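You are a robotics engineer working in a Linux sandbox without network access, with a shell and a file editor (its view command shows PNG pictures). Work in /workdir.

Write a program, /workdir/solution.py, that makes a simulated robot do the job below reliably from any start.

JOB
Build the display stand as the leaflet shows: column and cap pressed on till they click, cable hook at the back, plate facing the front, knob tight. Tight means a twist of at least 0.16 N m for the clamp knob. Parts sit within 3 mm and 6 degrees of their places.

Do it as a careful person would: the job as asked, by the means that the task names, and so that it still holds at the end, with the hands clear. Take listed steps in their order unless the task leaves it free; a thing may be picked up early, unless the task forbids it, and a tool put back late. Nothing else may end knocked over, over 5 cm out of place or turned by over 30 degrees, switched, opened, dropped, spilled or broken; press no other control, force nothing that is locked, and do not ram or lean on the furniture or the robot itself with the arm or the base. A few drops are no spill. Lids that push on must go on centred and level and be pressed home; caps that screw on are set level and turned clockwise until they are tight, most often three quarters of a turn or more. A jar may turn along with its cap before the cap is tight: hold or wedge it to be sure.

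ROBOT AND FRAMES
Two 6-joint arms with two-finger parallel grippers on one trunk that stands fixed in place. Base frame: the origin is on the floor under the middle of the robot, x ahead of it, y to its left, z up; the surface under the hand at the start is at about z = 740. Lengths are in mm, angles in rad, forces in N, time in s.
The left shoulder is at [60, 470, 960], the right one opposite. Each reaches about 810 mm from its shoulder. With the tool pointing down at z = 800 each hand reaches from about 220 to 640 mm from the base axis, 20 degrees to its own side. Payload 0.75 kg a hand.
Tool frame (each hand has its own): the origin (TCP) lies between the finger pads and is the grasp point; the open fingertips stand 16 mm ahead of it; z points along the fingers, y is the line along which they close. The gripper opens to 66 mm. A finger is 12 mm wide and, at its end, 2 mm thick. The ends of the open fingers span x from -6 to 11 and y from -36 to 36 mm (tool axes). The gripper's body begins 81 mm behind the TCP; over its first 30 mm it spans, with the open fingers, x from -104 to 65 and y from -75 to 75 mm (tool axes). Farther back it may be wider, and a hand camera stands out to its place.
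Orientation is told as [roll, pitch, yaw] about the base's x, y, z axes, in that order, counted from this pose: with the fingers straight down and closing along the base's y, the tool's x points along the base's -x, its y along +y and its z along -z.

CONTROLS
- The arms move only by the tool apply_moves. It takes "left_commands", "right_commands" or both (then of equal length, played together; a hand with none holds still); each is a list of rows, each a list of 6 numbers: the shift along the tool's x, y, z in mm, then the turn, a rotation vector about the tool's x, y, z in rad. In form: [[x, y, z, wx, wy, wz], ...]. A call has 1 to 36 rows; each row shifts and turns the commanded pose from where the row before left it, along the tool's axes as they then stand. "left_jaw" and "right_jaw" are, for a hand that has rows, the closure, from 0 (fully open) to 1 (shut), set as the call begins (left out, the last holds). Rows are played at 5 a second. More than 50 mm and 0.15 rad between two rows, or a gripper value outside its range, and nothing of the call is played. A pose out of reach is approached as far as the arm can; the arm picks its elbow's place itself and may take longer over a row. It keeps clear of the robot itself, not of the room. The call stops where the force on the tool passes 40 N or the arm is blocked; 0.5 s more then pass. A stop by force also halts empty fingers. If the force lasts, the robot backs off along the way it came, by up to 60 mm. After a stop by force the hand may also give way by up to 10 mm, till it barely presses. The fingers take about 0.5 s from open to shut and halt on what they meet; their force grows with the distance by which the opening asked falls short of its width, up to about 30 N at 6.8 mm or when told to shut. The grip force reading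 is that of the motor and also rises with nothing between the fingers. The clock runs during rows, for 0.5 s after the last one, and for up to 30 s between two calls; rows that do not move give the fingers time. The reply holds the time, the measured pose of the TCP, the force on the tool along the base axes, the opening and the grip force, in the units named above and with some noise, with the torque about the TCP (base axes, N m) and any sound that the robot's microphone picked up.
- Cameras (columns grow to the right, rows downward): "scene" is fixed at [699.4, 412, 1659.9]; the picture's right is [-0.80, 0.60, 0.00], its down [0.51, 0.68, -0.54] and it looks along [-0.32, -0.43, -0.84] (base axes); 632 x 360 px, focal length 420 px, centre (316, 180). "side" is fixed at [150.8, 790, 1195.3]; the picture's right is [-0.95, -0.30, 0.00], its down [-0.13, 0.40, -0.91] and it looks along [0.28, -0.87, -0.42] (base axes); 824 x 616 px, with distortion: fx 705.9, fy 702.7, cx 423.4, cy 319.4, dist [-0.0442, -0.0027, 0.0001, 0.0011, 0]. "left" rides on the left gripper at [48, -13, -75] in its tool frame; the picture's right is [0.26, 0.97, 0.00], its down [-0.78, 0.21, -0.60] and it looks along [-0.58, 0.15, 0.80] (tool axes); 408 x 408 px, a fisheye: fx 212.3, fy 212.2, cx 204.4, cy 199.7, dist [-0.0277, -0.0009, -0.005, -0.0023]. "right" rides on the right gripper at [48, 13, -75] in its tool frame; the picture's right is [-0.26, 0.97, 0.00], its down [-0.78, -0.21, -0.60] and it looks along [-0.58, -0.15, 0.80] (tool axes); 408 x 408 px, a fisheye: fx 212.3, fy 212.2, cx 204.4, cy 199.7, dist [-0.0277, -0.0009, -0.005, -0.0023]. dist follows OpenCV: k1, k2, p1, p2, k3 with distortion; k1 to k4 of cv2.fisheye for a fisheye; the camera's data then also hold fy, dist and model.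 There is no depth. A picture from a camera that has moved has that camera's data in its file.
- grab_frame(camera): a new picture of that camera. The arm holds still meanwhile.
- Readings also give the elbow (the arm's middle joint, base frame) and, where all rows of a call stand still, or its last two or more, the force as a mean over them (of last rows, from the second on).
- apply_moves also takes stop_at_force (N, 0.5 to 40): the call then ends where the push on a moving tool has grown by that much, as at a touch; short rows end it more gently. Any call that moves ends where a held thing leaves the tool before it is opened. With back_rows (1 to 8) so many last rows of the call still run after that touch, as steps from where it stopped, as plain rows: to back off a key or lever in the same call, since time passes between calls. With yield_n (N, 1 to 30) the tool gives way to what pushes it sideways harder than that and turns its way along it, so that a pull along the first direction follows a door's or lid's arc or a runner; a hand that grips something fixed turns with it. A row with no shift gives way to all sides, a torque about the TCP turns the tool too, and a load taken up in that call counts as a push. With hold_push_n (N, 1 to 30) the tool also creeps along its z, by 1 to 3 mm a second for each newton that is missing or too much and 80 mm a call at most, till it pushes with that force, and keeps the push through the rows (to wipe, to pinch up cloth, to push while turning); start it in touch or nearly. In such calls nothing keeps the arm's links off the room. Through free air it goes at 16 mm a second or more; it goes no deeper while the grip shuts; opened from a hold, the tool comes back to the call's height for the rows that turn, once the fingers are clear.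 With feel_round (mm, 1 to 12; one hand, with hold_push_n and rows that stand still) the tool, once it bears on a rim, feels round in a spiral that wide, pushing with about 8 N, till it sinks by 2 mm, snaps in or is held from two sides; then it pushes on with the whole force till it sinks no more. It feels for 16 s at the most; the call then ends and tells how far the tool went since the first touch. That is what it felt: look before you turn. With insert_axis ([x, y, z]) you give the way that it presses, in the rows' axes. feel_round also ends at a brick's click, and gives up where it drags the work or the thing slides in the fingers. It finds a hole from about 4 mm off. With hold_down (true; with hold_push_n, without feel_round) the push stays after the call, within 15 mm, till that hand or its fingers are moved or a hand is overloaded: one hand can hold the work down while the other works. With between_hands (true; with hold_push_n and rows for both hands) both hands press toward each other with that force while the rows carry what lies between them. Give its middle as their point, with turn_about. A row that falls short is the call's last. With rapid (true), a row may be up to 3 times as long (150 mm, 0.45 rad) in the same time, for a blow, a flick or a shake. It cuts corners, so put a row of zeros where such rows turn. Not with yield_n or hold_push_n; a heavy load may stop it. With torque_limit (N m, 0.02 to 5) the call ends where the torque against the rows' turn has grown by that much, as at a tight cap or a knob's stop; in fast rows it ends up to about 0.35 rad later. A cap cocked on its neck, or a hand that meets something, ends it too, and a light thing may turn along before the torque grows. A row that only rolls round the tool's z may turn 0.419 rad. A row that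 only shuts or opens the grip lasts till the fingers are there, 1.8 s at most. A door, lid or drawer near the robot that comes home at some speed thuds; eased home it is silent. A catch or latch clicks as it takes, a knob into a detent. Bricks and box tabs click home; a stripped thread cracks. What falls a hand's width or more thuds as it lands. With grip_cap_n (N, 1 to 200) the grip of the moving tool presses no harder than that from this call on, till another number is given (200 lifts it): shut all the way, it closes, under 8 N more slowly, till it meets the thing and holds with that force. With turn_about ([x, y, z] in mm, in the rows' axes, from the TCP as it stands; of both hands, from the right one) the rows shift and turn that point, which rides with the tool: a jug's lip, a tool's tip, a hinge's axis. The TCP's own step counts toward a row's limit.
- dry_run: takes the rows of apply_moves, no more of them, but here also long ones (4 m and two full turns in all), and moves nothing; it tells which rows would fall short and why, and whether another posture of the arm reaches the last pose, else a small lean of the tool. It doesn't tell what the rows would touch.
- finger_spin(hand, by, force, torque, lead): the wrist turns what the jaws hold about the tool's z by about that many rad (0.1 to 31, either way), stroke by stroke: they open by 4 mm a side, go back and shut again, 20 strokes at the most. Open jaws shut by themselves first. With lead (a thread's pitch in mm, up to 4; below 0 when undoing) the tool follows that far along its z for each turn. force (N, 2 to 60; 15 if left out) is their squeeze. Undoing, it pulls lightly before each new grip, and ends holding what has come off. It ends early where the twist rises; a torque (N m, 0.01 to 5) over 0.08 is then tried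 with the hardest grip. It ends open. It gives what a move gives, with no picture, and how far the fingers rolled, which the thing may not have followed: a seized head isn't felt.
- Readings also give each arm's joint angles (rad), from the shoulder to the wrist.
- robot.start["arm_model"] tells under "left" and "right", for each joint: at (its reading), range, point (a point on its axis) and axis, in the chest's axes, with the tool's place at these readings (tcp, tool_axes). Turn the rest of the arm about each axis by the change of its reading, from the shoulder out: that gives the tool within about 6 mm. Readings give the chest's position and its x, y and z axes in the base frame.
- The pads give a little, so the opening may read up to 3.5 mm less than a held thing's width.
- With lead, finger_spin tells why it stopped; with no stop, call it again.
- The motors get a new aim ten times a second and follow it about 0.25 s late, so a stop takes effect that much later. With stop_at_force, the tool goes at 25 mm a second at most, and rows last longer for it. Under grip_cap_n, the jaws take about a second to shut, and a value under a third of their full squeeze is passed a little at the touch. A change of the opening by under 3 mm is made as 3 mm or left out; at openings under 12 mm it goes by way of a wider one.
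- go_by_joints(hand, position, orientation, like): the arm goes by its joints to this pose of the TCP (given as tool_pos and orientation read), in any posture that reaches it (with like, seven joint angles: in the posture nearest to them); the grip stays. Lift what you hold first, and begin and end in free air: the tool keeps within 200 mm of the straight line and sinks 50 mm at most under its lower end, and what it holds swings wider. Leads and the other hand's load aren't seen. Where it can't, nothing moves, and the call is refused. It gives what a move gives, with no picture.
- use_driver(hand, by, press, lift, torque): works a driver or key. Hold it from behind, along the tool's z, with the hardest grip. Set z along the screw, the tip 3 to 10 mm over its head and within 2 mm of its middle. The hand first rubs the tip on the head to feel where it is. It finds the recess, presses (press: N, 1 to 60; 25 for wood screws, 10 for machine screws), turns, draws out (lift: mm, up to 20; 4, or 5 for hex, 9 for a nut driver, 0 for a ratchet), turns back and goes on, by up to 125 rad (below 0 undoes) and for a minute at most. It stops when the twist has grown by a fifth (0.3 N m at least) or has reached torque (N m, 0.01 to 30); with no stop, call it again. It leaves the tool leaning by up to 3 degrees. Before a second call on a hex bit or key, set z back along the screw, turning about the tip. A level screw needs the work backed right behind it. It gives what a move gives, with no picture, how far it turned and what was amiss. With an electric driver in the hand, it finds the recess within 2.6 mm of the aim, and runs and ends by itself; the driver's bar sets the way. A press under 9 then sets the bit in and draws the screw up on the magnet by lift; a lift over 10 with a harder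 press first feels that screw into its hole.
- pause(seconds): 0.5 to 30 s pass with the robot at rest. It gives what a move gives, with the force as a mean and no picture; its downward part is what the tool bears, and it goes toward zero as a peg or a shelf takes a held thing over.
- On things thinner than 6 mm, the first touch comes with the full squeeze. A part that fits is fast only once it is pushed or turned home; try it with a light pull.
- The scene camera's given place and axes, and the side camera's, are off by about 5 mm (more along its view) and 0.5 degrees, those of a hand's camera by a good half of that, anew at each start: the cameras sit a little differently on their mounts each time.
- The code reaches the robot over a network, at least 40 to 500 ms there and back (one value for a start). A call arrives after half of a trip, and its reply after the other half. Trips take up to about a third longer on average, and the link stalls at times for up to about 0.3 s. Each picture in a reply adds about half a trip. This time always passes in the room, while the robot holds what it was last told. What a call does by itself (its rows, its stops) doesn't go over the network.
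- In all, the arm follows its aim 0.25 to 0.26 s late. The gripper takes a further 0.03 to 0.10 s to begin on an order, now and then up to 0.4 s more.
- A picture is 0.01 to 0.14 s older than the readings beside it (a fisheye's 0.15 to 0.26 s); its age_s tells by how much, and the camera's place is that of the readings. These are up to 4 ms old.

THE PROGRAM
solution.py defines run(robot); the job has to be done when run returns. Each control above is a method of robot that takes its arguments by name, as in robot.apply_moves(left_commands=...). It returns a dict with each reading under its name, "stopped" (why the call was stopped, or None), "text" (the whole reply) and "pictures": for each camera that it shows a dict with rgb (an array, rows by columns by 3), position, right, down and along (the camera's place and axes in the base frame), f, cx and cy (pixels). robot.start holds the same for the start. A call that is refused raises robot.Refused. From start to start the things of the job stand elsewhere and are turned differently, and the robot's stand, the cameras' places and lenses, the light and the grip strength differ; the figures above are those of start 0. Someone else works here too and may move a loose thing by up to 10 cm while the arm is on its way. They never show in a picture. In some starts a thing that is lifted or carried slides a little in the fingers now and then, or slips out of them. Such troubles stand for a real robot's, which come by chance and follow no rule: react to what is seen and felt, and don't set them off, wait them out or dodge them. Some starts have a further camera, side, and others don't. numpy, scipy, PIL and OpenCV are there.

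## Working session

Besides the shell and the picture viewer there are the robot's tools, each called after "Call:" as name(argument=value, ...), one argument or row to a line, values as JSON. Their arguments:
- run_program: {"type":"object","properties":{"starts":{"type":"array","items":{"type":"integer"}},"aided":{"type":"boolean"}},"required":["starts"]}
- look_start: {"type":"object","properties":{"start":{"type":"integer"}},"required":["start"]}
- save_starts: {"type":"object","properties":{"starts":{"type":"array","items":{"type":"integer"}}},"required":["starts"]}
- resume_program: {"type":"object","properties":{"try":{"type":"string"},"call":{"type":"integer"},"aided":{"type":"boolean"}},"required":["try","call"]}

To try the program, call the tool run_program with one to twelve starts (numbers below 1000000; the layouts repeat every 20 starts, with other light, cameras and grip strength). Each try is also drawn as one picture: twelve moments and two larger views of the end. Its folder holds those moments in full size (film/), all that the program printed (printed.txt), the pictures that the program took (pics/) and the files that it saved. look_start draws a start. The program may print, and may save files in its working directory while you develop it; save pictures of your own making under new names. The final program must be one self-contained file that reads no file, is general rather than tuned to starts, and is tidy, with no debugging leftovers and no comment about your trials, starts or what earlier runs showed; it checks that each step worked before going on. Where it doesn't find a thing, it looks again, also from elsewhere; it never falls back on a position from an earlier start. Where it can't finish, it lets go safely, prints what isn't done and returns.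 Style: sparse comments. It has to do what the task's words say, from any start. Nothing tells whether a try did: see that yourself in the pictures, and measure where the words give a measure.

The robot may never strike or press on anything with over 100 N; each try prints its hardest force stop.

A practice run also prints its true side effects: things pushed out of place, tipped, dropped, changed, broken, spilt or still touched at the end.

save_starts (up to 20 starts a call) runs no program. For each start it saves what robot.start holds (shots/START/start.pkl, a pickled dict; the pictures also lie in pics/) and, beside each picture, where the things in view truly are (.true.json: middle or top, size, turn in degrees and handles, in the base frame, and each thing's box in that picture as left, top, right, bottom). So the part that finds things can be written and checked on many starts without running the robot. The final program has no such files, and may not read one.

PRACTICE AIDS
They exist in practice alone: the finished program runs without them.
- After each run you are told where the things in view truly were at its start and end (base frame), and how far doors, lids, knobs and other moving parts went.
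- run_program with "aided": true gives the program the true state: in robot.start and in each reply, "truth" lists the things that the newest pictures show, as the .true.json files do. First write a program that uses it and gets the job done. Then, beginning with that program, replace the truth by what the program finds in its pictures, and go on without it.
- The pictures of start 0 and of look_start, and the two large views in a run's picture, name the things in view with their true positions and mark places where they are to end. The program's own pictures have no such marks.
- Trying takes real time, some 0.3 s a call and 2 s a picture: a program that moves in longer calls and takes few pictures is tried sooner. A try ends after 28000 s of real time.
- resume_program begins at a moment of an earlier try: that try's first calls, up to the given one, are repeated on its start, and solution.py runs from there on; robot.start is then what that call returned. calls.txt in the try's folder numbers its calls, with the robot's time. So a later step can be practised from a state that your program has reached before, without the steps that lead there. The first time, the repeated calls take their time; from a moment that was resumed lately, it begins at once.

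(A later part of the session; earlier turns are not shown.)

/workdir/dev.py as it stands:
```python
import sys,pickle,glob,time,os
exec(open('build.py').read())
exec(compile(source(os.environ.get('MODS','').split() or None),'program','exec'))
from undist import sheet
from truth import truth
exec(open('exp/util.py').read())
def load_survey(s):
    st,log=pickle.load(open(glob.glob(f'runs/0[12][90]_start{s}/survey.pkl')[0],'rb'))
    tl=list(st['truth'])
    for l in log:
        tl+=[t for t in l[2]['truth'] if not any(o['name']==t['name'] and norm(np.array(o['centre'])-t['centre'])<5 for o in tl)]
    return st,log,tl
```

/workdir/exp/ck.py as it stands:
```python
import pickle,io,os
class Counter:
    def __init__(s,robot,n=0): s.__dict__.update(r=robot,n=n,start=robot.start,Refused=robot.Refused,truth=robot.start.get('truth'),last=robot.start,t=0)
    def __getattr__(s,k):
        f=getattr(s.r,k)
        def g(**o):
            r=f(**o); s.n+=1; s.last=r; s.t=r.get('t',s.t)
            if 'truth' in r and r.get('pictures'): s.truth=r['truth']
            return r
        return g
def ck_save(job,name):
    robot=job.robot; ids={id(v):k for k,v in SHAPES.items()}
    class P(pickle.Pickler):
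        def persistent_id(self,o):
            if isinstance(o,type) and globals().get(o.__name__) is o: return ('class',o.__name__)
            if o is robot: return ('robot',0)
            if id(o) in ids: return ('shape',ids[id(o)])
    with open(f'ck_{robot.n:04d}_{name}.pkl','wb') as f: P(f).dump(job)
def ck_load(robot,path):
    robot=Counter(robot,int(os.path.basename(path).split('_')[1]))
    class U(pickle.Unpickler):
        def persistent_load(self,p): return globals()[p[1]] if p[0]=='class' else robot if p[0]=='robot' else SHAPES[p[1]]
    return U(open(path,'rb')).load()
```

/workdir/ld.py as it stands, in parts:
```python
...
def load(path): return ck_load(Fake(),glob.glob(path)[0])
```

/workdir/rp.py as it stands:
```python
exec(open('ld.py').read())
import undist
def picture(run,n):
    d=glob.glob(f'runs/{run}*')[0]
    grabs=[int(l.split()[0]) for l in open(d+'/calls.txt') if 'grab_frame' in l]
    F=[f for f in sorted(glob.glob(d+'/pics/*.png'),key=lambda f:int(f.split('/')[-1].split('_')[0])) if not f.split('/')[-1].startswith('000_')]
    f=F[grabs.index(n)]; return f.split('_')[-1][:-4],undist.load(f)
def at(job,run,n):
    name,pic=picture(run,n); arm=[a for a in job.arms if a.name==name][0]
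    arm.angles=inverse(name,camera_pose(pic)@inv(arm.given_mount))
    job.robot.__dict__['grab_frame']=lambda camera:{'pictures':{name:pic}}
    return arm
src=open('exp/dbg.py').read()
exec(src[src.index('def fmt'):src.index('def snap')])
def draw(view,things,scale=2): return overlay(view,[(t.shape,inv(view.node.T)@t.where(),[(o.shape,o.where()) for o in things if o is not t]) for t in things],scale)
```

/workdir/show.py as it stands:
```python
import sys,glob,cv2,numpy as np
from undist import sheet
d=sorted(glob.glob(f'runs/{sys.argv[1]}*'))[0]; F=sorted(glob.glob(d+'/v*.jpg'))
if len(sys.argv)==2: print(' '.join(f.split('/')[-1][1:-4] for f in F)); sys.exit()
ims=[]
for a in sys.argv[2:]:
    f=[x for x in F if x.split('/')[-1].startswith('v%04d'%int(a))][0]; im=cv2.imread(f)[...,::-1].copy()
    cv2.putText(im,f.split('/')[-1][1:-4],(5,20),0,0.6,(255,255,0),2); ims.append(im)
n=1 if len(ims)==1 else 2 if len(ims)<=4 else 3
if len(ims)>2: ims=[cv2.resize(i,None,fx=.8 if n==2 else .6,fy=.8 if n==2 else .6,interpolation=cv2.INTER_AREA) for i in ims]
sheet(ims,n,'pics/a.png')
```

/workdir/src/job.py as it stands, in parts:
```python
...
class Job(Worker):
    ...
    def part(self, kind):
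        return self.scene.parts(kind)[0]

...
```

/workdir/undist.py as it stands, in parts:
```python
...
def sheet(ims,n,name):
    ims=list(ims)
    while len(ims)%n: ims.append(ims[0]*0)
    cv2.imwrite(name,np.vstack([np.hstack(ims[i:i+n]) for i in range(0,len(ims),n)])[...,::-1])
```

```bash
cd /workdir && lg(){ grep -v " learn " runs/025_start$1/printed.txt | cut -c1-190; }; lg 5 | sed -n '/The plate is on/,$p' | grep -v anchor | head -90
```

```text
The plate is on.
[282] == cap real 2858 sim 676
[282]   reach left cap at (353.6,167.6,747.3 y-132.6 t1.8) tilt 30 q [ 0.57  0.63  1.79  0.64  0.91 -2.25] true[354.0, 167.0, 757.0] y-223 t0 mine[353. 168. 756.]
[285]     refit cap 0.87 moved [-0.3 -0.3 0.5 -1.7 -0.2 -0.0]
[287]     refit cap 0.84 moved [-0.3 0.1 0.1 -0.1 -0.0 -0.1]
[287]     settle 1.0 in 0 calls [-1.1 -0.5 -0.6 0.0 -0.2 0.3]
[290]     settle 0.7 in 2 calls [-0.8 0.2 -0.7 0.4 -0.4 0.4]
[291]     grip 0 -> 35.9
[293]     refit cap 0.64 moved [0.8 -0.1 -0.2 -0.4 -2.1 -0.3]
[293]   picked width 35.9 off [0.3 -0.1 1.1 0.4 -1.8 -0.0]
[293] == cap real 2952 sim 715
[293]   install cap left low 0 entry 6 tilt 28
[295]     refit cap 0.60 moved [0.1 -0.0 -0.0 -0.1 -0.1 -0.1]
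[295]     refit foot 0.85 moved [-0.4 -0.5 -0.1 -0.0 -0.0 0.0]
[295]      on seat [-0.7 3.4 16.6 0.5 0.6 0.2]
[298]     settle 1.7 in 3 calls [0.3 1.6 0.8 -0.2 0.2 -0.1]
[299]     feel
[300]    >> the left tool went since the first touch: [-0.8, 0.3, -5.2]
[300]    >> stopped in row 2 (left hand): it sank and bears again, or is held from two sides; the commanded pose is now the measured one
[301]     refit cap 0.72 moved [0.0 -0.0 0.3 -0.1 1.0 -0.1]
[301]      on seat [-0.1 -0.0 -1.4 0.0 -0.6 -0.1]
[303]     exert 10 d [ 0.5  0.3 -1.2] F [-1.3, 2.9, 9.1]
[304]    >> heard: snap
[304]     exert 15 d [ 0.5  0.2 -2.5] F [1.4, -3.0, 17.4]
[307]     grip 50 -> 49.9
[307]     withdraw left
[308] == cap real 3181 sim 755
[310]     refit foot 0.91 moved [-0.0 -0.0 -0.1 -0.0 0.0 0.0]
[310]     seen on post cap 0.64 (-0.1,0.2,193.8 y0.4 t0.2) true[354.0, -91.0, 963.0] y-148 t0 mine[353. -90. 965.]
The cap is on.
[310] == knob real 3189 sim 757
[310]   reach right knob at (446.5,-312.7,747.7 y-167.2 t1.3) tilt 1 q [ 0.41  0.56  1.8  -0.06  0.8   0.22] true[447.0, -313.0, 756.0] y-181 t0 mine[ 447. -313.  756.]
[313]     refit knob 0.58 moved [-0.3 -0.1 0.2 -0.3 1.1 -0.0]
[315]     refit knob 0.57 moved [-0.5 -0.1 0.0 -0.0 0.1 -0.0]
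[316]     settle 1.8 in 1 calls [0.3 1.8 0.2 -0.3 0.2 -0.1]
[317]     settle 0.8 in 0 calls [-0.3 0.8 0.2 -0.0 0.1 0.0]
[318]     grip 0 -> 29.3
[320]     refit knob 0.73 moved [-1.0 -0.2 -0.1 -0.2 -0.5 1.2]
[320]   picked width 29.3 off [-0.7 -0.0 0.0 -0.1 0.4 -0.1]
[320] == knob real 3247 sim 780
[320]   install knob right low 0 entry 14 tilt 1
[322]     refit knob 0.62 moved [0.0 -0.1 0.5 0.0 0.8 0.6]
[322]     refit foot 0.89 moved [0.3 0.2 0.0 0.0 0.0 -0.2]
[322]      on seat [1.2 3.1 28.8 0.4 -0.3 0.2]
[325]     settle 3.0 in 3 calls [1.1 -0.5 -5.3 0.4 0.2 0.3]
[327]     refit knob 0.65 moved [-0.6 -0.1 0.5 -0.1 -0.7 0.3]
[327]      on seat [-1.2 0.3 8.1 0.2 -0.1 0.0]
[329]     grip 43 -> 42.6
[329]     withdraw right
[330] == knob real 3344 sim 803
[332]     refit foot 0.89 moved [0.1 0.1 -0.1 -0.0 0.0 0.1]
[332]     seen on post knob 0.76 (70.4,0.4,74.4 y-0.0 t0.2) true[416.0, -54.0, 946.0] y-140 t2 mine[415. -53. 948.]
Trouble: the right arm cannot reach that far.
[332] == knob real 3357 sim 807
[334]     refit foot 0.87 moved [-0.0 -0.0 -0.0 0.0 -0.0 -0.0]
[334]     seen on post knob 0.76 (70.3,0.2,74.5 y-0.0 t0.3) true[416.0, -54.0, 946.0] y-140 t2 mine[415. -53. 948.]
Trouble: the right arm cannot reach that far.
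[334] == knob real 3373 sim 812
[336]     refit foot 0.89 moved [-0.3 -0.2 0.1 -0.0 0.0 0.1]
[336]     seen on post knob 0.79 (70.1,0.1,74.5 y-0.0 t0.2) true[416.0, -54.0, 946.0] y-140 t2 mine[415. -53. 948.]
Trouble: the right arm cannot reach that far.
[336] == knob real 3385 sim 817
[338]     refit foot 0.84 moved [0.1 0.1 -0.1 0.0 -0.0 -0.1]
[338]     seen on post knob 0.77 (70.0,-0.0,74.5 y-0.0 t0.3) true[416.0, -54.0, 946.0] y-140 t2 mine[415. -53. 948.]
Trouble: the right arm cannot reach that far.
[338] == knob real 3398 sim 821
[340]     refit foot 0.87 moved [-0.1 0.0 -0.1 -0.0 -0.0 -0.0]
[340]     seen on post knob 0.76 (70.1,-0.1,74.4 y0.0 t0.1) true[416.0, -54.0, 946.0] y-140 t2 mine[415. -53. 948.]
Trouble: the right arm cannot reach that far.
[340] == knob real 3414 sim 827
[342]     refit foot 0.86 moved [-0.3 0.1 -0.2 0.0 -0.0 -0.1]
[342]     seen on post knob 0.76 (70.1,0.1,73.0 y0.0 t0.1) true[416.0, -54.0, 946.0] y-140 t2 mine[415. -53. 948.]
Trouble: the right arm cannot reach that far.
[342] == knob real 3432 sim 833
[344]     refit foot 0.80 moved [-0.6 -0.1 -0.1 0.0 0.1 -0.2]
[344]     seen on post knob 0.75 (70.0,0.0,68.5 y-0.0 t0.3) true[416.0, -54.0, 946.0] y-140 t2 mine[416. -53. 947.]
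Trouble: the left arm cannot reach that far.
[345] == knob real 3462 sim 846
[347]     refit foot 0.48 moved [1.0 0.3 -0.6 -0.0 0.0 -0.5]
[347]     seen on post knob 0.00 (70.0,0.0,68.5 y-0.0 t0.3) true[416.0, -54.0, 946.0] y-140 t2 mine[419. -49. 962.]
[349]     refit foot 0.00 moved [0.0 0.0 0.0 0.0 0.0 0.0]
Trouble: the foot is not where it was.
[349]   find_again foot
[352]     refit foot 0.00 moved [0.0 0.0 0.0 -0.0 0.0 0.0]
[376]   find ['foot'] 12 views; missing []
[376] == knob real 3672 sim 917
[378]     refit foot 0.87 moved [0.0 0.3 0.1 -0.1 -0.0 -0.0]
[378]     seen on post knob 0.76 (69.8,-0.0,75.8 y-0.0 t0.4) true[416.0, -54.0, 946.0] y-140 t2 mine[414. -54. 949.]
Trouble: the right arm cannot reach that far.
[378] == knob real 3703 sim 930
```

```bash
cd /workdir && lg(){ grep -v " learn " runs/025_start$1/printed.txt | cut -c1-190; }; lg 16 | sed -n '/The cap is on/,$p' | grep -v anchor | grep -v -E "roll|grip 40|grip 0 -> (28|29|30)" | head -90
```

```text
The cap is on.
[292] == knob real 2910 sim 660
[292]   reach right knob at (464.9,-345.6,747.5 y-160.6 t1.7) tilt 2 q [ 0.31  0.57  1.77 -0.03  0.78 -0.54] true[471.0, -342.0, 756.0] y59 t0 mine[ 465. -345.  756.]
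[294]     refit knob 0.65 moved [-0.5 -0.6 0.4 -1.0 1.2 0.0]
[296]     refit knob 0.63 moved [0.3 -0.1 0.1 -0.1 0.1 -0.0]
[296]     settle 2.5 in 0 calls [1.9 -1.1 1.7 0.3 0.6 -0.1]
[299]     settle 1.2 in 2 calls [-0.3 -1.1 -0.3 0.3 -0.0 -0.3]
[302]     refit knob 0.75 moved [-0.6 -0.1 -0.1 0.2 -0.3 -1.2]
[302]   picked width 30.2 off [-0.9 -0.1 0.1 -0.1 0.2 1.1]
[302] == knob real 2962 sim 679
[302]   install knob right low 0 entry 14 tilt 1
[304]     refit knob 0.70 moved [0.0 -0.0 0.4 -0.2 0.5 0.1]
[304]     refit foot 0.90 moved [0.1 -0.2 0.1 -0.0 0.0 0.1]
[304]      on seat [-0.8 -3.4 20.8 -0.3 -0.3 0.5]
[306]     settle 0.5 in 2 calls [0.4 0.1 -0.2 -0.5 -0.0 -0.0]
[308]     refit knob 0.68 moved [0.1 0.1 0.1 0.1 -0.3 0.1]
[308]      on seat [0.7 -0.2 9.3 -0.5 0.2 -0.1]
[310]     grip 44 -> 44.1
[310]     withdraw right
[311] == knob real 3047 sim 699
[313]     refit foot 0.89 moved [-0.1 0.1 -0.1 0.1 -0.0 0.0]
[313]     seen on post knob 0.79 (70.2,0.0,74.6 y-0.0 t0.2) true[408.0, -44.0, 946.0] y65 t2 mine[404. -47. 948.]
[315]     refit foot 0.89 moved [0.4 -0.0 0.0 -0.0 -0.0 0.0]
[317]     refit foot 0.90 moved [-0.4 -0.1 -0.1 0.0 -0.0 0.0]
[320]     settle 1.3 in 2 calls [0.1 -0.6 -2.3 -0.1 -0.1 -0.2]
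[325]     settle 1.3 in 1 calls [0.3 -1.3 0.4 0.1 -0.1 -0.2]
[330]     settle 0.5 in 1 calls [0.2 -0.1 0.9 -0.1 0.2 -0.2]
[336]     settle 1.0 in 2 calls [0.3 -0.0 -1.9 -0.0 0.1 -0.2]
[341]     settle 0.9 in 1 calls [-0.7 -0.2 1.0 0.2 -0.0 -0.2]
[346]     settle 1.2 in 1 calls [-0.3 1.1 0.9 -0.3 -0.1 -0.2]
[351]     settle 0.6 in 1 calls [0.3 0.0 -1.0 0.3 -0.0 -0.2]
[358]     settle 1.1 in 3 calls [-0.8 0.0 -1.3 -0.1 -0.5 -0.5]
[363]     settle 0.5 in 1 calls [-0.4 0.1 0.3 0.1 -0.1 0.0]
[368]     settle 0.5 in 1 calls [-0.5 0.0 -0.2 -0.1 -0.1 0.2]
[370]    >> stopped in row 14 (right hand): the torque grew by the amount asked; the commanded pose is now the measured one
[372]     twist_home True -0.74 twist 0.35
[374]     grip 44 -> 44.4
[374]     withdraw right
[375] == knob real 3751 sim 841
[377]     refit foot 0.88 moved [-0.1 0.0 -0.0 0.0 0.0 -0.1]
[377]     seen on post knob 0.77 (70.1,-0.3,66.8 y0.0 t0.2) true[409.0, -45.0, 939.0] y-187 t2 mine[405. -48. 940.]
[379]     refit foot 0.88 moved [0.2 0.4 -0.1 0.0 -0.0 0.1]
[379]     seen on post plate 0.65 (70.0,0.4,39.2 y-4.4 t1.1) true[419.0, -32.0, 916.0] y51 t3 mine[416. -34. 916.]
[381]     refit foot 0.73 moved [-0.1 -0.7 -0.3 0.0 -0.0 0.1]
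[383]     refit foot 0.74 moved [-3.3 -4.5 -0.2 -0.3 -0.1 -1.2]
[384]     settle 1.3 in 0 calls [-0.6 1.1 0.3 -0.4 -0.3 -0.2]
[388]     grip 45 -> 44.7
[388]     withdraw right
[389]   swivel 6.7
[389]   reach left plate at (404.5,-53.4,911.6 y49.8 t0.0) tilt 12 q [ 0.92  0.63  0.93 -0.03  1.13  0.22] true[419.0, -32.0, 916.0] y51 t3 mine[416. -39. 925.]
[392]     refit foot 0.67 moved [4.5 0.4 -1.1 0.2 0.2 0.4]
Trouble: the plate has shifted.
[392] == knob real 3981 sim 898
[394]     refit foot 0.00 moved [0.0 0.0 0.0 -0.0 0.0 0.0]
Trouble: the foot is not where it was.
[394]   find_again foot
[396]     refit foot 0.00 moved [0.0 0.0 0.0 0.0 0.0 0.0]
[420]   find ['foot'] 12 views; missing []
[420] == knob real 4160 sim 952
[422]     refit foot 0.86 moved [0.0 -0.0 -0.0 -0.1 -0.0 -0.1]
[422]     seen on post knob 0.73 (69.8,0.3,68.2 y0.0 t0.3) true[409.0, -45.0, 939.0] y-74 t2 mine[404. -48. 941.]
[424]     refit foot 0.88 moved [1.9 0.2 -0.3 -0.0 -0.1 -0.2]
[426]     refit foot 0.88 moved [-5.4 0.1 0.4 -0.0 0.1 0.3]
[427]     settle 1.2 in 0 calls [1.1 -0.5 0.3 0.2 0.3 0.0]
[429]    >> stopped in row 19 (right hand): the torque grew by the amount asked; the commanded pose is now the measured one
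[433]     twist_home True -0.09 twist 0.35
[435]     grip 43 -> 42.6
[435]     withdraw right
[436] == knob real 4369 sim 997
[438]     refit foot 0.88 moved [2.7 -0.5 0.1 -0.0 0.2 -0.1]
[438]     seen on post knob 0.70 (69.9,-0.0,65.5 y0.0 t0.5) true[409.0, -45.0, 939.0] y-192 t2 mine[406. -48. 938.]
[441]     refit foot 0.89 moved [0.3 0.3 -0.1 0.0 -0.2 0.1]
[441]     seen on post plate 0.68 (69.7,0.1,39.2 y-10.5 t2.6) true[421.0, -33.0, 916.0] y45 t3 mine[417. -36. 916.]
[444]     refit foot 0.84 moved [0.6 0.3 -0.1 -0.0 -0.1 0.0]
[446]     refit foot 0.88 moved [-0.6 -0.1 0.1 0.0 -0.0 0.0]
[450]     settle 0.4 in 3 calls [-0.2 0.1 -0.5 -0.0 -0.2 0.2]
[454]     grip 45 -> 44.7
[454]     withdraw right
[455]   swivel 12.3
[455]   reach left plate at (403.9,-48.7,904.4 y44.2 t3.2) tilt 24 q [0.89 0.65 0.97 0.05 1.08 0.1 ] true[421.0, -33.0, 916.0] y45 t3 mine[417. -36. 916.]
[458]     refit foot 0.91 moved [0.5 0.3 -0.1 -0.0 -0.0 -0.1]
[460]     refit foot 0.91 moved [-0.1 -0.6 0.1 -0.0 0.0 0.1]
[462]     settle 1.6 in 2 calls [1.3 -0.2 2.9 -0.2 0.3 0.1]
[463]     settle 1.6 in 0 calls [-1.8 -0.4 -2.1 -0.2 -0.1 -0.0]
[464]     grip 0 -> 2.4
[468]     settle 2.2 in 3 calls [-2.4 0.2 -1.2 0.1 -0.7 -0.3]
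[470]     grip 16 -> 16.2
[470]     withdraw left
[471] == knob real 4688 sim 1087
[473]     refit foot 0.93 moved [-0.1 0.1 -0.1 -0.0 -0.0 -0.1]
```

```bash
cd /workdir && python3 show.py 025_start5 344 347 349 352 && cp pics/a.png pics/b.png && python3 show.py 025_start16 379 381 383 392 394 396
```

```text
(no output)
```

View /workdir/pics/b.png

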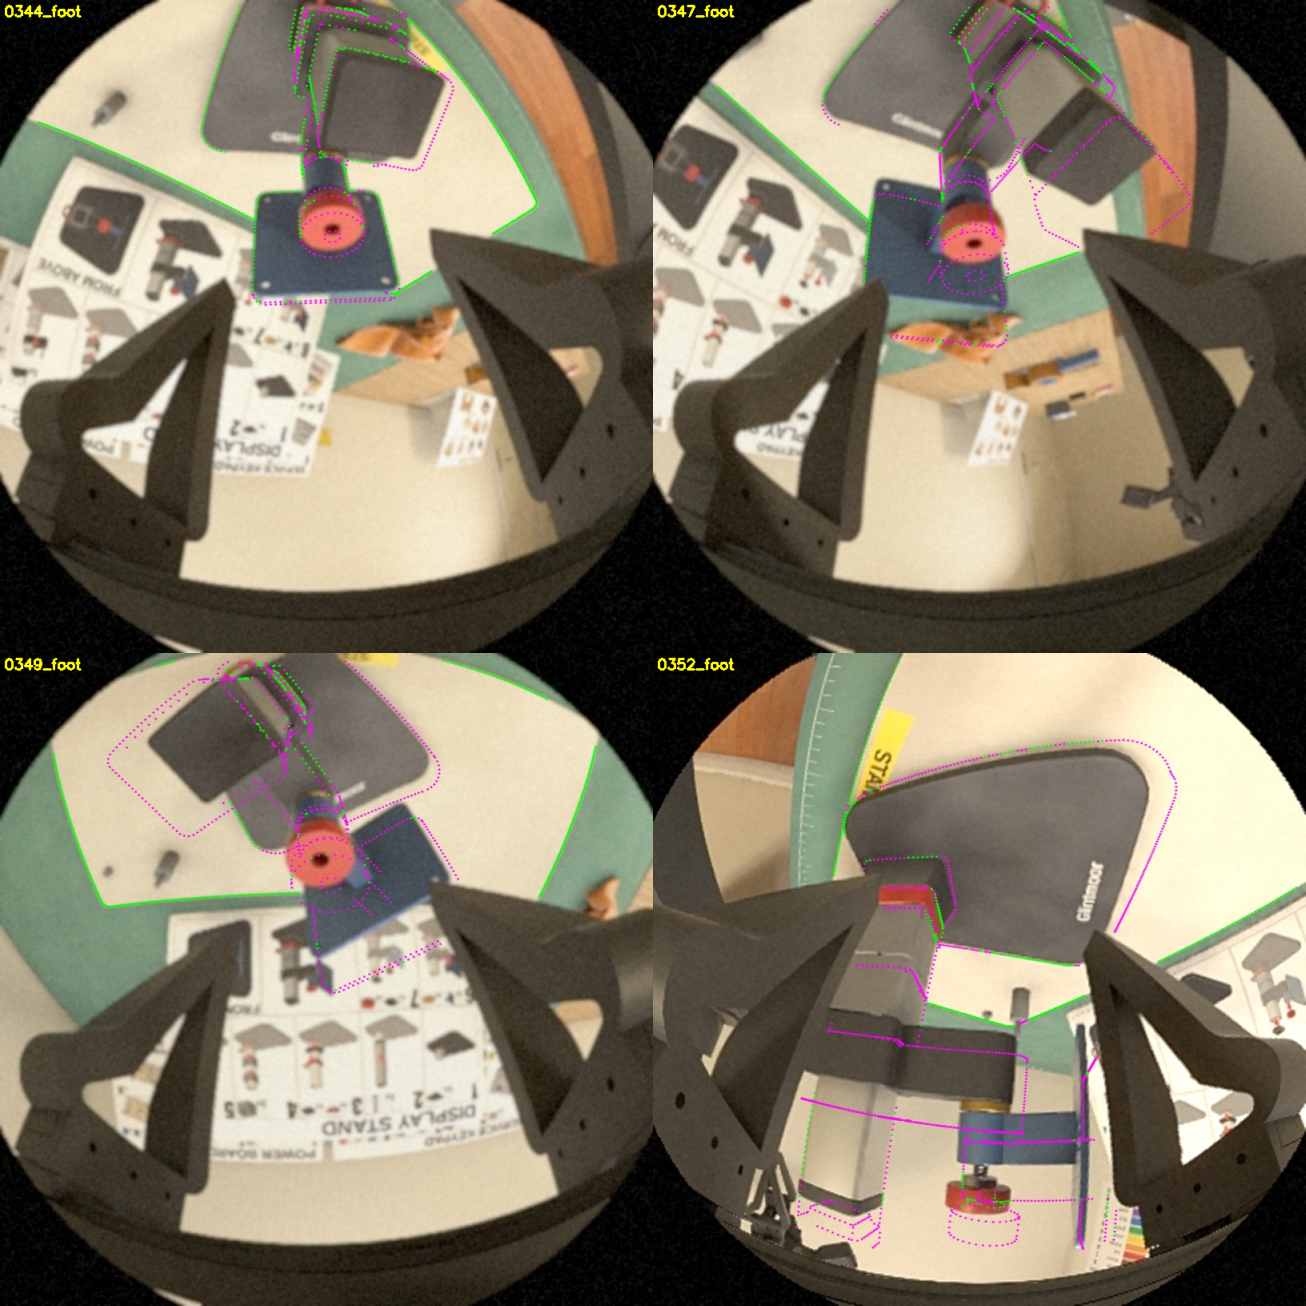

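View /workdir/pics/a.png

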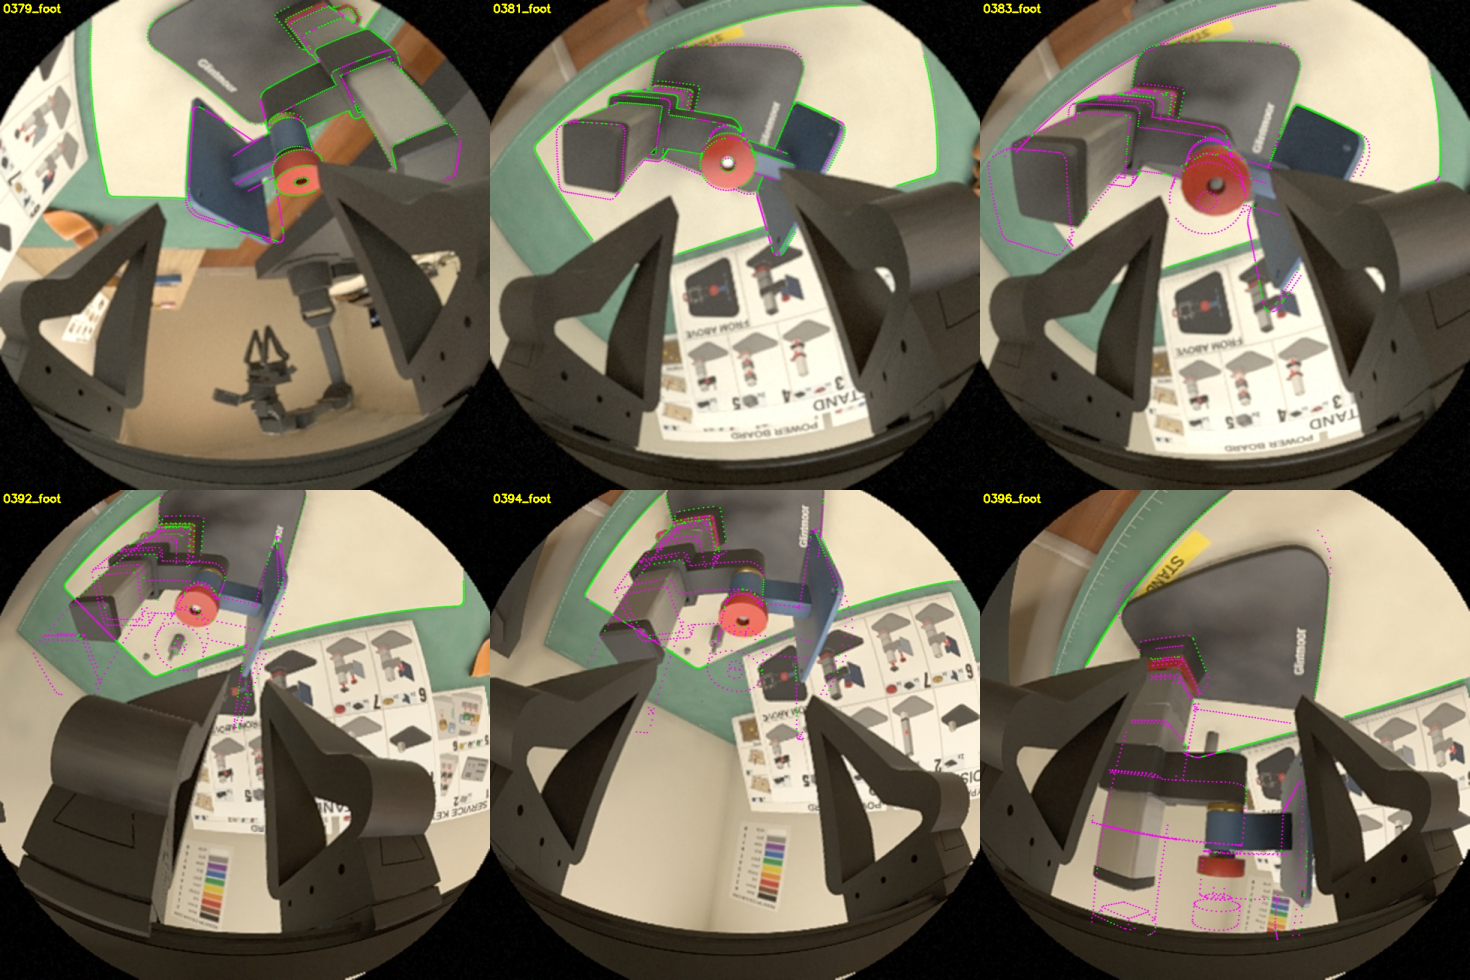

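```bash
cd /workdir && cat ld.py && python3 - <<'E'
exec(open('rp.py').read())
for f in sorted(glob.glob('runs/025_start5/ck_*'))[-14:]:
    j=load(f); T=j.part('foot').T; print(f, np.abs(T[:3,:3]@T[:3,:3].T-np.eye(3)).max())
E
```

```text
import os; os.environ['OPENBLAS_NUM_THREADS']='1'
exec(open('dev.py').read()); exec(open('exp/ck.py').read())
class Fake:
    start={}; Refused=KeyError
def load(path): return ck_load(Fake(),glob.glob(path)[0])
runs/025_start5/ck_0293_cap.pkl 1.2415102685903179e-06
runs/025_start5/ck_0308_cap.pkl 3.7245354309600742e-06
runs/025_start5/ck_0310_knob.pkl 1.1173647908924167e-05
runs/025_start5/ck_0320_knob.pkl 1.1173647908480078e-05
runs/025_start5/ck_0330_knob.pkl 3.3521318278273426e-05
runs/025_start5/ck_0332_knob.pkl 0.00010056732591046114
runs/025_start5/ck_0334_knob.pkl 0.00030173232011843076
runs/025_start5/ck_0336_knob.pkl 0.0009054701150734701
runs/025_start5/ck_0338_knob.pkl 0.0027188707165965997
runs/025_start5/ck_0340_knob.pkl 0.008178809027854284
runs/025_start5/ck_0342_knob.pkl 0.02473765298978292
runs/025_start5/ck_0345_knob.pkl 0.07606395210793804
runs/025_start5/ck_0376_knob.pkl 2.220446049250313e-16
runs/025_start5/ck_0378_knob.pkl 1.887379141862766e-15
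```

```bash
cd /workdir && lg(){ grep -v " learn " runs/025_start$1/printed.txt | cut -c1-190; }; lg 2 | sed -n '/The clip is on/,$p' | grep -v anchor | head -170
```

```text
The clip is on.
[177] == spacer real 1992 sim 392
[177]   reach left spacer at (389.6,246.8,740.0 y-163.2 t0.0) tilt 52 q [ 0.34  0.98  1.26  0.48  1.68 -2.66] true[392.0, 251.0, 757.0] y-163 t0 mine[390. 247. 757.]
[180]     refit spacer 0.63 moved [1.8 0.1 -0.4 -0.0 0.2 -0.9]
[182]     refit spacer 0.62 moved [-0.1 0.5 0.1 0.0 -0.1 0.6]
[182]     settle 1.6 in 0 calls [0.6 0.9 -1.1 0.6 0.1 0.6]
[183]     settle 1.7 in 0 calls [-0.4 1.4 -1.2 -0.2 0.2 0.4]
[184]     grip 0 -> 44.0
[185]    >> stopped in row 8 (left hand): the held thing left the tool; the commanded pose is now the measured one
Trouble: the spacer slipped out of the fingers.
[186] == spacer real 2061 sim 417
[186]   seek spacer
[186] == spacer real 2061 sim 417
[189]     refit foot 0.93 moved [0.0 0.1 0.0 0.1 0.0 -0.0]
[189]     seen on post spacer 0.00 (0.0,0.0,33.8 y0.0 t0.0) true[293.0, 194.0, 762.0] y-17 t9 mine[487. -96. 813.]
[191]     refit foot 0.94 moved [-0.3 -0.6 0.1 0.0 0.0 0.0]
[191]     seen on post spacer 0.00 (0.0,0.0,33.8 y0.0 t0.0) true[293.0, 194.0, 762.0] y-17 t9 mine[487. -96. 814.]
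[193]     refit foot 0.93 moved [0.6 0.9 -0.1 0.0 -0.0 -0.1]
[193]     seen on post spacer 0.42 (0.1,0.0,165.4 y0.1 t1.3) true[293.0, 194.0, 762.0] y-17 t9 mine[487. -97. 945.]
[193]   push_home spacer
[193]   reach right spacer at (486.8,-96.7,927.5 y-161.8 t1.3) tilt 14 q [ 0.76  0.61  1.03 -0.08  1.25  0.49] true[293.0, 194.0, 762.0] y-17 t9 mine[487. -97. 945.]
[195]     refit foot 0.92 moved [-0.1 0.1 0.1 0.0 0.0 0.1]
[197]     refit foot 0.94 moved [0.0 -0.3 0.1 -0.0 0.0 0.1]
[197]     settle 1.8 in 0 calls [-1.8 0.5 -0.8 -0.1 -0.1 0.2]
[198]     settle 0.7 in 0 calls [0.4 0.5 0.9 0.1 -0.1 -0.0]
[199]     grip 0 -> 35.5
Trouble: the fingers did not shut on the spacer.
[201]     grip 50 -> 49.4
[201]     withdraw right
[202] == spacer real 2188 sim 462
[204]     refit foot 0.93 moved [0.1 0.1 -0.0 -0.0 -0.0 -0.1]
[204]     seen on post spacer 0.42 (0.3,-0.1,33.7 y0.1 t0.4) true[293.0, 194.0, 762.0] y-17 t9 mine[486. -97. 813.]
The spacer is on.
[204] == spacer real 2196 sim 464
[204]   reach left spacer at (291.4,185.5,746.0 y-107.7 t12.9) tilt 46 q [0.66 0.84 1.48 0.36 1.54 0.12] true[293.0, 194.0, 762.0] y-17 t9 mine[290. 189. 763.]
[207]     refit spacer 0.59 moved [-1.5 -0.6 1.0 -0.9 1.5 1.1]
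[209]     refit spacer 0.58 moved [-1.4 -0.8 -0.8 -0.7 1.6 -0.7]
[210]     settle 1.4 in 1 calls [0.7 0.9 0.6 -0.2 0.2 -0.1]
[211]     settle 1.3 in 0 calls [0.4 1.2 0.1 -0.3 -0.0 -0.2]
[212]     grip 0 -> 44.0
[214]     refit spacer 0.58 moved [-0.3 -0.2 0.4 -1.0 0.6 -0.4]
[214]   picked width 44.0 off [-0.3 0.0 -0.4 -0.6 1.0 -0.2]
[214] == spacer real 2238 sim 485
[214]   install spacer left low 18 entry 131 tilt 51
[216]     refit spacer 0.57 moved [0.0 -0.0 0.3 -0.0 -0.1 -0.0]
[216]     refit foot 0.90 moved [-0.1 -0.3 -0.0 0.0 -0.0 0.1]
[216]      on seat [-0.9 0.9 139.5 1.2 -0.2 -0.4]
[218]     settle 1.0 in 2 calls [-0.9 -0.5 0.0 0.2 -0.3 0.1]
[220]     refit spacer 0.50 moved [-0.0 -0.0 -0.8 0.1 -0.0 0.0]
[220]      on seat [0.0 -0.8 122.6 -0.2 -0.4 -0.1]
[223]     grip 58 -> 58.0
[223]     withdraw left
[224] == spacer real 2310 sim 510
[227]     refit foot 0.94 moved [0.0 0.2 -0.0 0.0 -0.0 -0.1]
[227]     seen on post spacer 0.45 (0.0,0.1,190.5 y0.1 t0.5) true[491.0, -91.0, 813.0] y-251 t0 mine[487. -97. 970.]
[227]   push_home spacer
[227]   reach right spacer at (486.8,-96.5,952.6 y-161.6 t0.5) tilt 15 q [ 0.77  0.59  0.97 -0.09  1.31  0.48] true[491.0, -91.0, 813.0] y-251 t0 mine[487. -97. 970.]
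[229]     refit foot 0.92 moved [-0.1 0.3 -0.0 -0.0 0.0 -0.1]
[231]     refit foot 0.92 moved [-0.6 -0.5 -0.0 0.0 -0.0 0.0]
[231]     settle 2.2 in 0 calls [-1.6 -1.6 -0.7 -0.2 0.0 0.1]
[232]     settle 0.9 in 0 calls [0.8 -0.0 -0.2 -0.1 0.1 -0.2]
[233]     grip 0 -> 0.0
Trouble: the fingers did not shut on the spacer.
[235]     grip 14 -> 14.0
[235]     withdraw right
[236] == spacer real 2370 sim 540
[238]     refit foot 0.93 moved [0.4 0.4 -0.0 -0.0 -0.0 0.0]
[238]     seen on post spacer 0.00 (0.0,0.1,190.5 y0.1 t0.5) true[491.0, -91.0, 813.0] y-251 t0 mine[487. -97. 970.]
[240]     refit foot 0.90 moved [0.1 -0.2 0.0 0.0 0.0 0.1]
[240]     seen on post spacer 0.00 (0.0,0.1,190.5 y0.1 t0.5) true[491.0, -91.0, 813.0] y-251 t0 mine[487. -97. 970.]
[242]     refit foot 0.88 moved [0.0 0.1 0.0 0.0 -0.0 -0.0]
[242]     seen on post spacer 0.00 (0.0,0.1,190.5 y0.1 t0.5) true[491.0, -91.0, 813.0] y-251 t0 mine[487. -97. 970.]
Trouble: the spacer is not on its post.
[242] == spacer real 2411 sim 556
[242]   seek spacer
[242] == spacer real 2411 sim 556
[244]     refit foot 0.79 moved [-0.1 -0.5 0.0 0.0 0.0 0.2]
[244]     seen on post spacer 0.00 (0.0,0.0,68.8 y0.0 t0.0) true[491.0, -91.0, 813.0] y-251 t0 mine[487. -96. 848.]
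[247]     refit foot 0.79 moved [-0.2 -1.0 -0.1 0.0 0.0 -0.0]
[247]     seen on post spacer 0.39 (0.1,-0.0,199.5 y-0.1 t1.0) true[491.0, -91.0, 813.0] y-251 t0 mine[485. -95. 980.]
[247]   push_home spacer
[247]   reach right spacer at (485.7,-95.2,962.3 y-161.5 t0.0) tilt 38 q [ 0.85  0.35  1.47 -0.45  0.75  0.78] true[491.0, -91.0, 813.0] y-251 t0 mine[485. -95. 980.]
[250]     refit foot 0.60 moved [0.2 -0.5 -0.1 -0.0 -0.0 0.1]
[252]     refit foot 0.49 moved [0.4 -0.5 -0.2 -0.0 -0.0 0.1]
[253]     settle 0.8 in 1 calls [0.7 0.2 1.5 0.4 -0.0 0.1]
[254]     settle 0.5 in 0 calls [0.8 0.2 0.9 0.2 0.2 0.2]
[255]     grip 0 -> 0.0
Trouble: the fingers did not shut on the spacer.
[257]     grip 14 -> 14.0
[257]     withdraw right
[258] == spacer real 2504 sim 602
[260]     refit foot 0.56 moved [0.6 -0.2 -0.7 0.0 -0.0 0.3]
[260]     seen on post spacer 0.00 (0.1,-0.0,199.5 y-0.1 t1.0) true[491.0, -91.0, 813.0] y-251 t0 mine[ 484.  -94. 1000.]
[262]     refit foot 0.54 moved [-17.4 -1.0 -1.6 -0.2 -0.2 3.0]
[262]     seen on post spacer 0.00 (0.1,-0.0,199.5 y-0.1 t1.0) true[491.0, -91.0, 813.0] y-251 t0 mine[ 500.  -88. 1051.]
[264]     refit foot 0.00 moved [0.0 0.0 0.0 0.0 0.0 0.0]
Trouble: the foot is not where it was.
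[266]     grip 66 -> 66.0
[266]     withdraw left
[267]   find_again foot
[270]     refit foot 0.00 moved [0.0 0.0 0.0 0.0 -0.0 0.0]
[295]   find ['foot'] 12 views; missing []
[295] == spacer real 2704 sim 684
[297]     refit foot 0.92 moved [-0.2 0.4 -0.1 0.0 -0.0 -0.1]
[297]     seen on post spacer 0.00 (0.1,-0.0,199.5 y-0.1 t1.0) true[491.0, -91.0, 813.0] y-251 t0 mine[487. -97. 979.]
[299]     refit foot 0.91 moved [-0.1 -0.4 -0.0 0.0 0.0 0.2]
[299]     seen on post spacer 0.00 (0.1,-0.0,199.5 y-0.1 t1.0) true[491.0, -91.0, 813.0] y-251 t0 mine[487. -96. 979.]
[301]     refit foot 0.91 moved [0.5 0.7 -0.0 0.0 -0.0 -0.2]
[301]     seen on post spacer 0.00 (0.1,-0.0,199.5 y-0.1 t1.0) true[491.0, -91.0, 813.0] y-251 t0 mine[487. -97. 979.]
Trouble: the spacer is not on its post.
[301] == spacer real 2764 sim 709
[301]   seek spacer
[326]   find ['spacer'] 12 views; missing []
[326] == spacer real 2891 sim 759
[326]   reach left spacer at (388.8,245.2,740.0 y-163.5 t0.0) tilt 52 q [ 0.34  0.98  1.26  0.48  1.68 -2.67] true[391.0, 249.0, 757.0] y-163 t0 mine[389. 245. 758.]
[328]     refit spacer 0.64 moved [0.1 0.1 0.0 -0.0 -0.1 -0.3]
[330]     refit spacer 0.66 moved [0.1 0.4 0.1 0.0 -0.0 0.1]
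[330]     settle 1.7 in 0 calls [2.8 0.2 1.0 0.3 -0.1 0.2]
[331]     settle 0.9 in 0 calls [0.7 -0.6 -0.2 -0.0 -0.0 0.1]
[332]     grip 0 -> 44.0
[334]     refit spacer 0.68 moved [0.2 -0.3 -0.1 -0.7 1.2 0.0]
[334]   picked width 44.0 off [-1.0 0.0 0.9 0.4 1.3 -0.6]
[334] == spacer real 2943 sim 779
[334]   install spacer left low 0 entry 131 tilt 54
[336]     refit spacer 0.77 moved [1.3 0.4 -2.9 0.4 1.8 0.6]
[336]     refit foot 0.82 moved [-0.2 -0.2 0.0 -0.0 -0.0 -0.0]
[336]      on seat [-3.0 4.9 139.0 0.8 2.7 0.8]
[339]     settle 1.8 in 3 calls [-0.2 1.5 -0.4 -0.6 0.5 -0.1]
[340]     refit spacer 0.76 moved [0.2 0.1 -0.0 0.1 0.0 0.3]
[340]     refit foot 0.81 moved [0.2 0.0 0.0 -0.0 0.0 -0.1]
[340]      on seat [-0.4 2.5 138.6 0.5 0.5 0.9]
[341]     settle 0.6 in 1 calls [0.9 -0.2 0.4 0.0 0.2 0.2]
[343]     refit spacer 0.72 moved [-0.1 0.0 -0.0 0.0 -0.0 0.1]
[343]      on seat [0.1 0.5 121.6 0.2 -0.2 -0.1]
[346]     grip 58 -> 58.0
[346]     withdraw left
[347] == spacer real 3060 sim 807
[350]     refit foot 0.79 moved [-0.2 -0.5 0.1 -0.0 0.0 0.3]
[350]     seen on post spacer 0.61 (0.0,0.0,68.7 y0.1 t0.1) true[491.0, -91.0, 848.0] y-71 t0 mine[487. -96. 848.]
The spacer is on.
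[350] == arm real 3087 sim 817
[350]   reach right arm at (370.1,-406.0,747.9 y76.5 t0.1) tilt 8 q [ 0.38  0.39  2.09 -0.14  0.71  2.33] true[383.0, -372.0, 787.0] y77 t0 mine[ 377. -377.  787.]
[352]     refit arm 0.72 moved [0.4 0.0 0.1 -0.1 0.0 -0.0]
[354]     refit arm 0.68 moved [0.3 -0.6 -0.0 0.0 -0.0 0.1]
[355]     settle 2.0 in 1 calls [1.3 1.5 0.3 0.1 0.7 -0.1]
[356]    >> stopped in row 6 (right hand): the force on the tool passed its limit at 44 N (the readings are from after the stop); the commanded pose is now the measured one
[358]    >> stopped in row 3 (right hand): the force on the tool passed its limit at 45 N (the readings are from after the stop); the commanded pose is now the measured one
[359]    >> stopped in row 3 (right hand): the force on the tool passed its limit at 49 N (the readings are from after the stop); the commanded pose is now the measured one
[359]     settle 10.5 in 3 calls [1.5 2.4 -19.1 -1.0 0.2 -0.1]
Trouble: the fingers did not get round the arm.
[361]     grip 52 -> 51.7
[361]     withdraw right
[362] == arm real 3178 sim 841
[362]   reach right arm at (370.7,-405.6,748.0 y76.6 t0.0) tilt 8 q [ 0.38  0.39  2.08 -0.14  0.71  2.33] true[383.0, -372.0, 787.0] y77 t0 mine[ 378. -377.  788.]
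[364]     refit arm 0.69 moved [-0.2 0.6 0.1 0.1 0.0 -0.2]
[366]     refit arm 0.66 moved [0.1 -0.2 -0.0 -0.0 -0.0 0.1]
[366]     settle 2.2 in 0 calls [-1.8 0.1 1.6 -0.2 -0.5 0.2]
[367]     settle 0.9 in 0 calls [-0.4 0.5 0.9 -0.2 -0.3 -0.3]
[368]     grip 0 -> 25.4
[370]     refit arm 0.34 moved [0.1 1.9 0.4 0.0 0.4 -3.4]
Trouble: the arm is not where it was.
STOPPED: too many troubles
```

```bash
cd /workdir && ls runs/025_start2 | grep -E "v0(189|193|204|227|247|350)"; python3 - <<'E'
import cv2,numpy as np
from undist import sheet
F=['v0189_post_spacer','v0193_post_spacer','v0204_post_spacer','v0227_post_spacer','v0247_post_spacer','v0350_post_spacer']
ims=[cv2.resize(cv2.imread(f'runs/025_start2/{f}.jpg')[...,::-1],None,fx=.7,fy=.7,interpolation=cv2.INTER_AREA) for f in F]
sheet(ims,3,'pics/b.png')
E
python3 show.py 025_start2 352 354 366 370
```

```text
v0189_foot.jpg
v0189_post_spacer.jpg
v0193_foot.jpg
v0193_post_spacer.jpg
v0204_foot.jpg
v0204_post_spacer.jpg
v0227_foot.jpg
v0227_post_spacer.jpg
v0247_foot.jpg
v0247_post_spacer.jpg
v0350_foot.jpg
v0350_post_spacer.jpg
```

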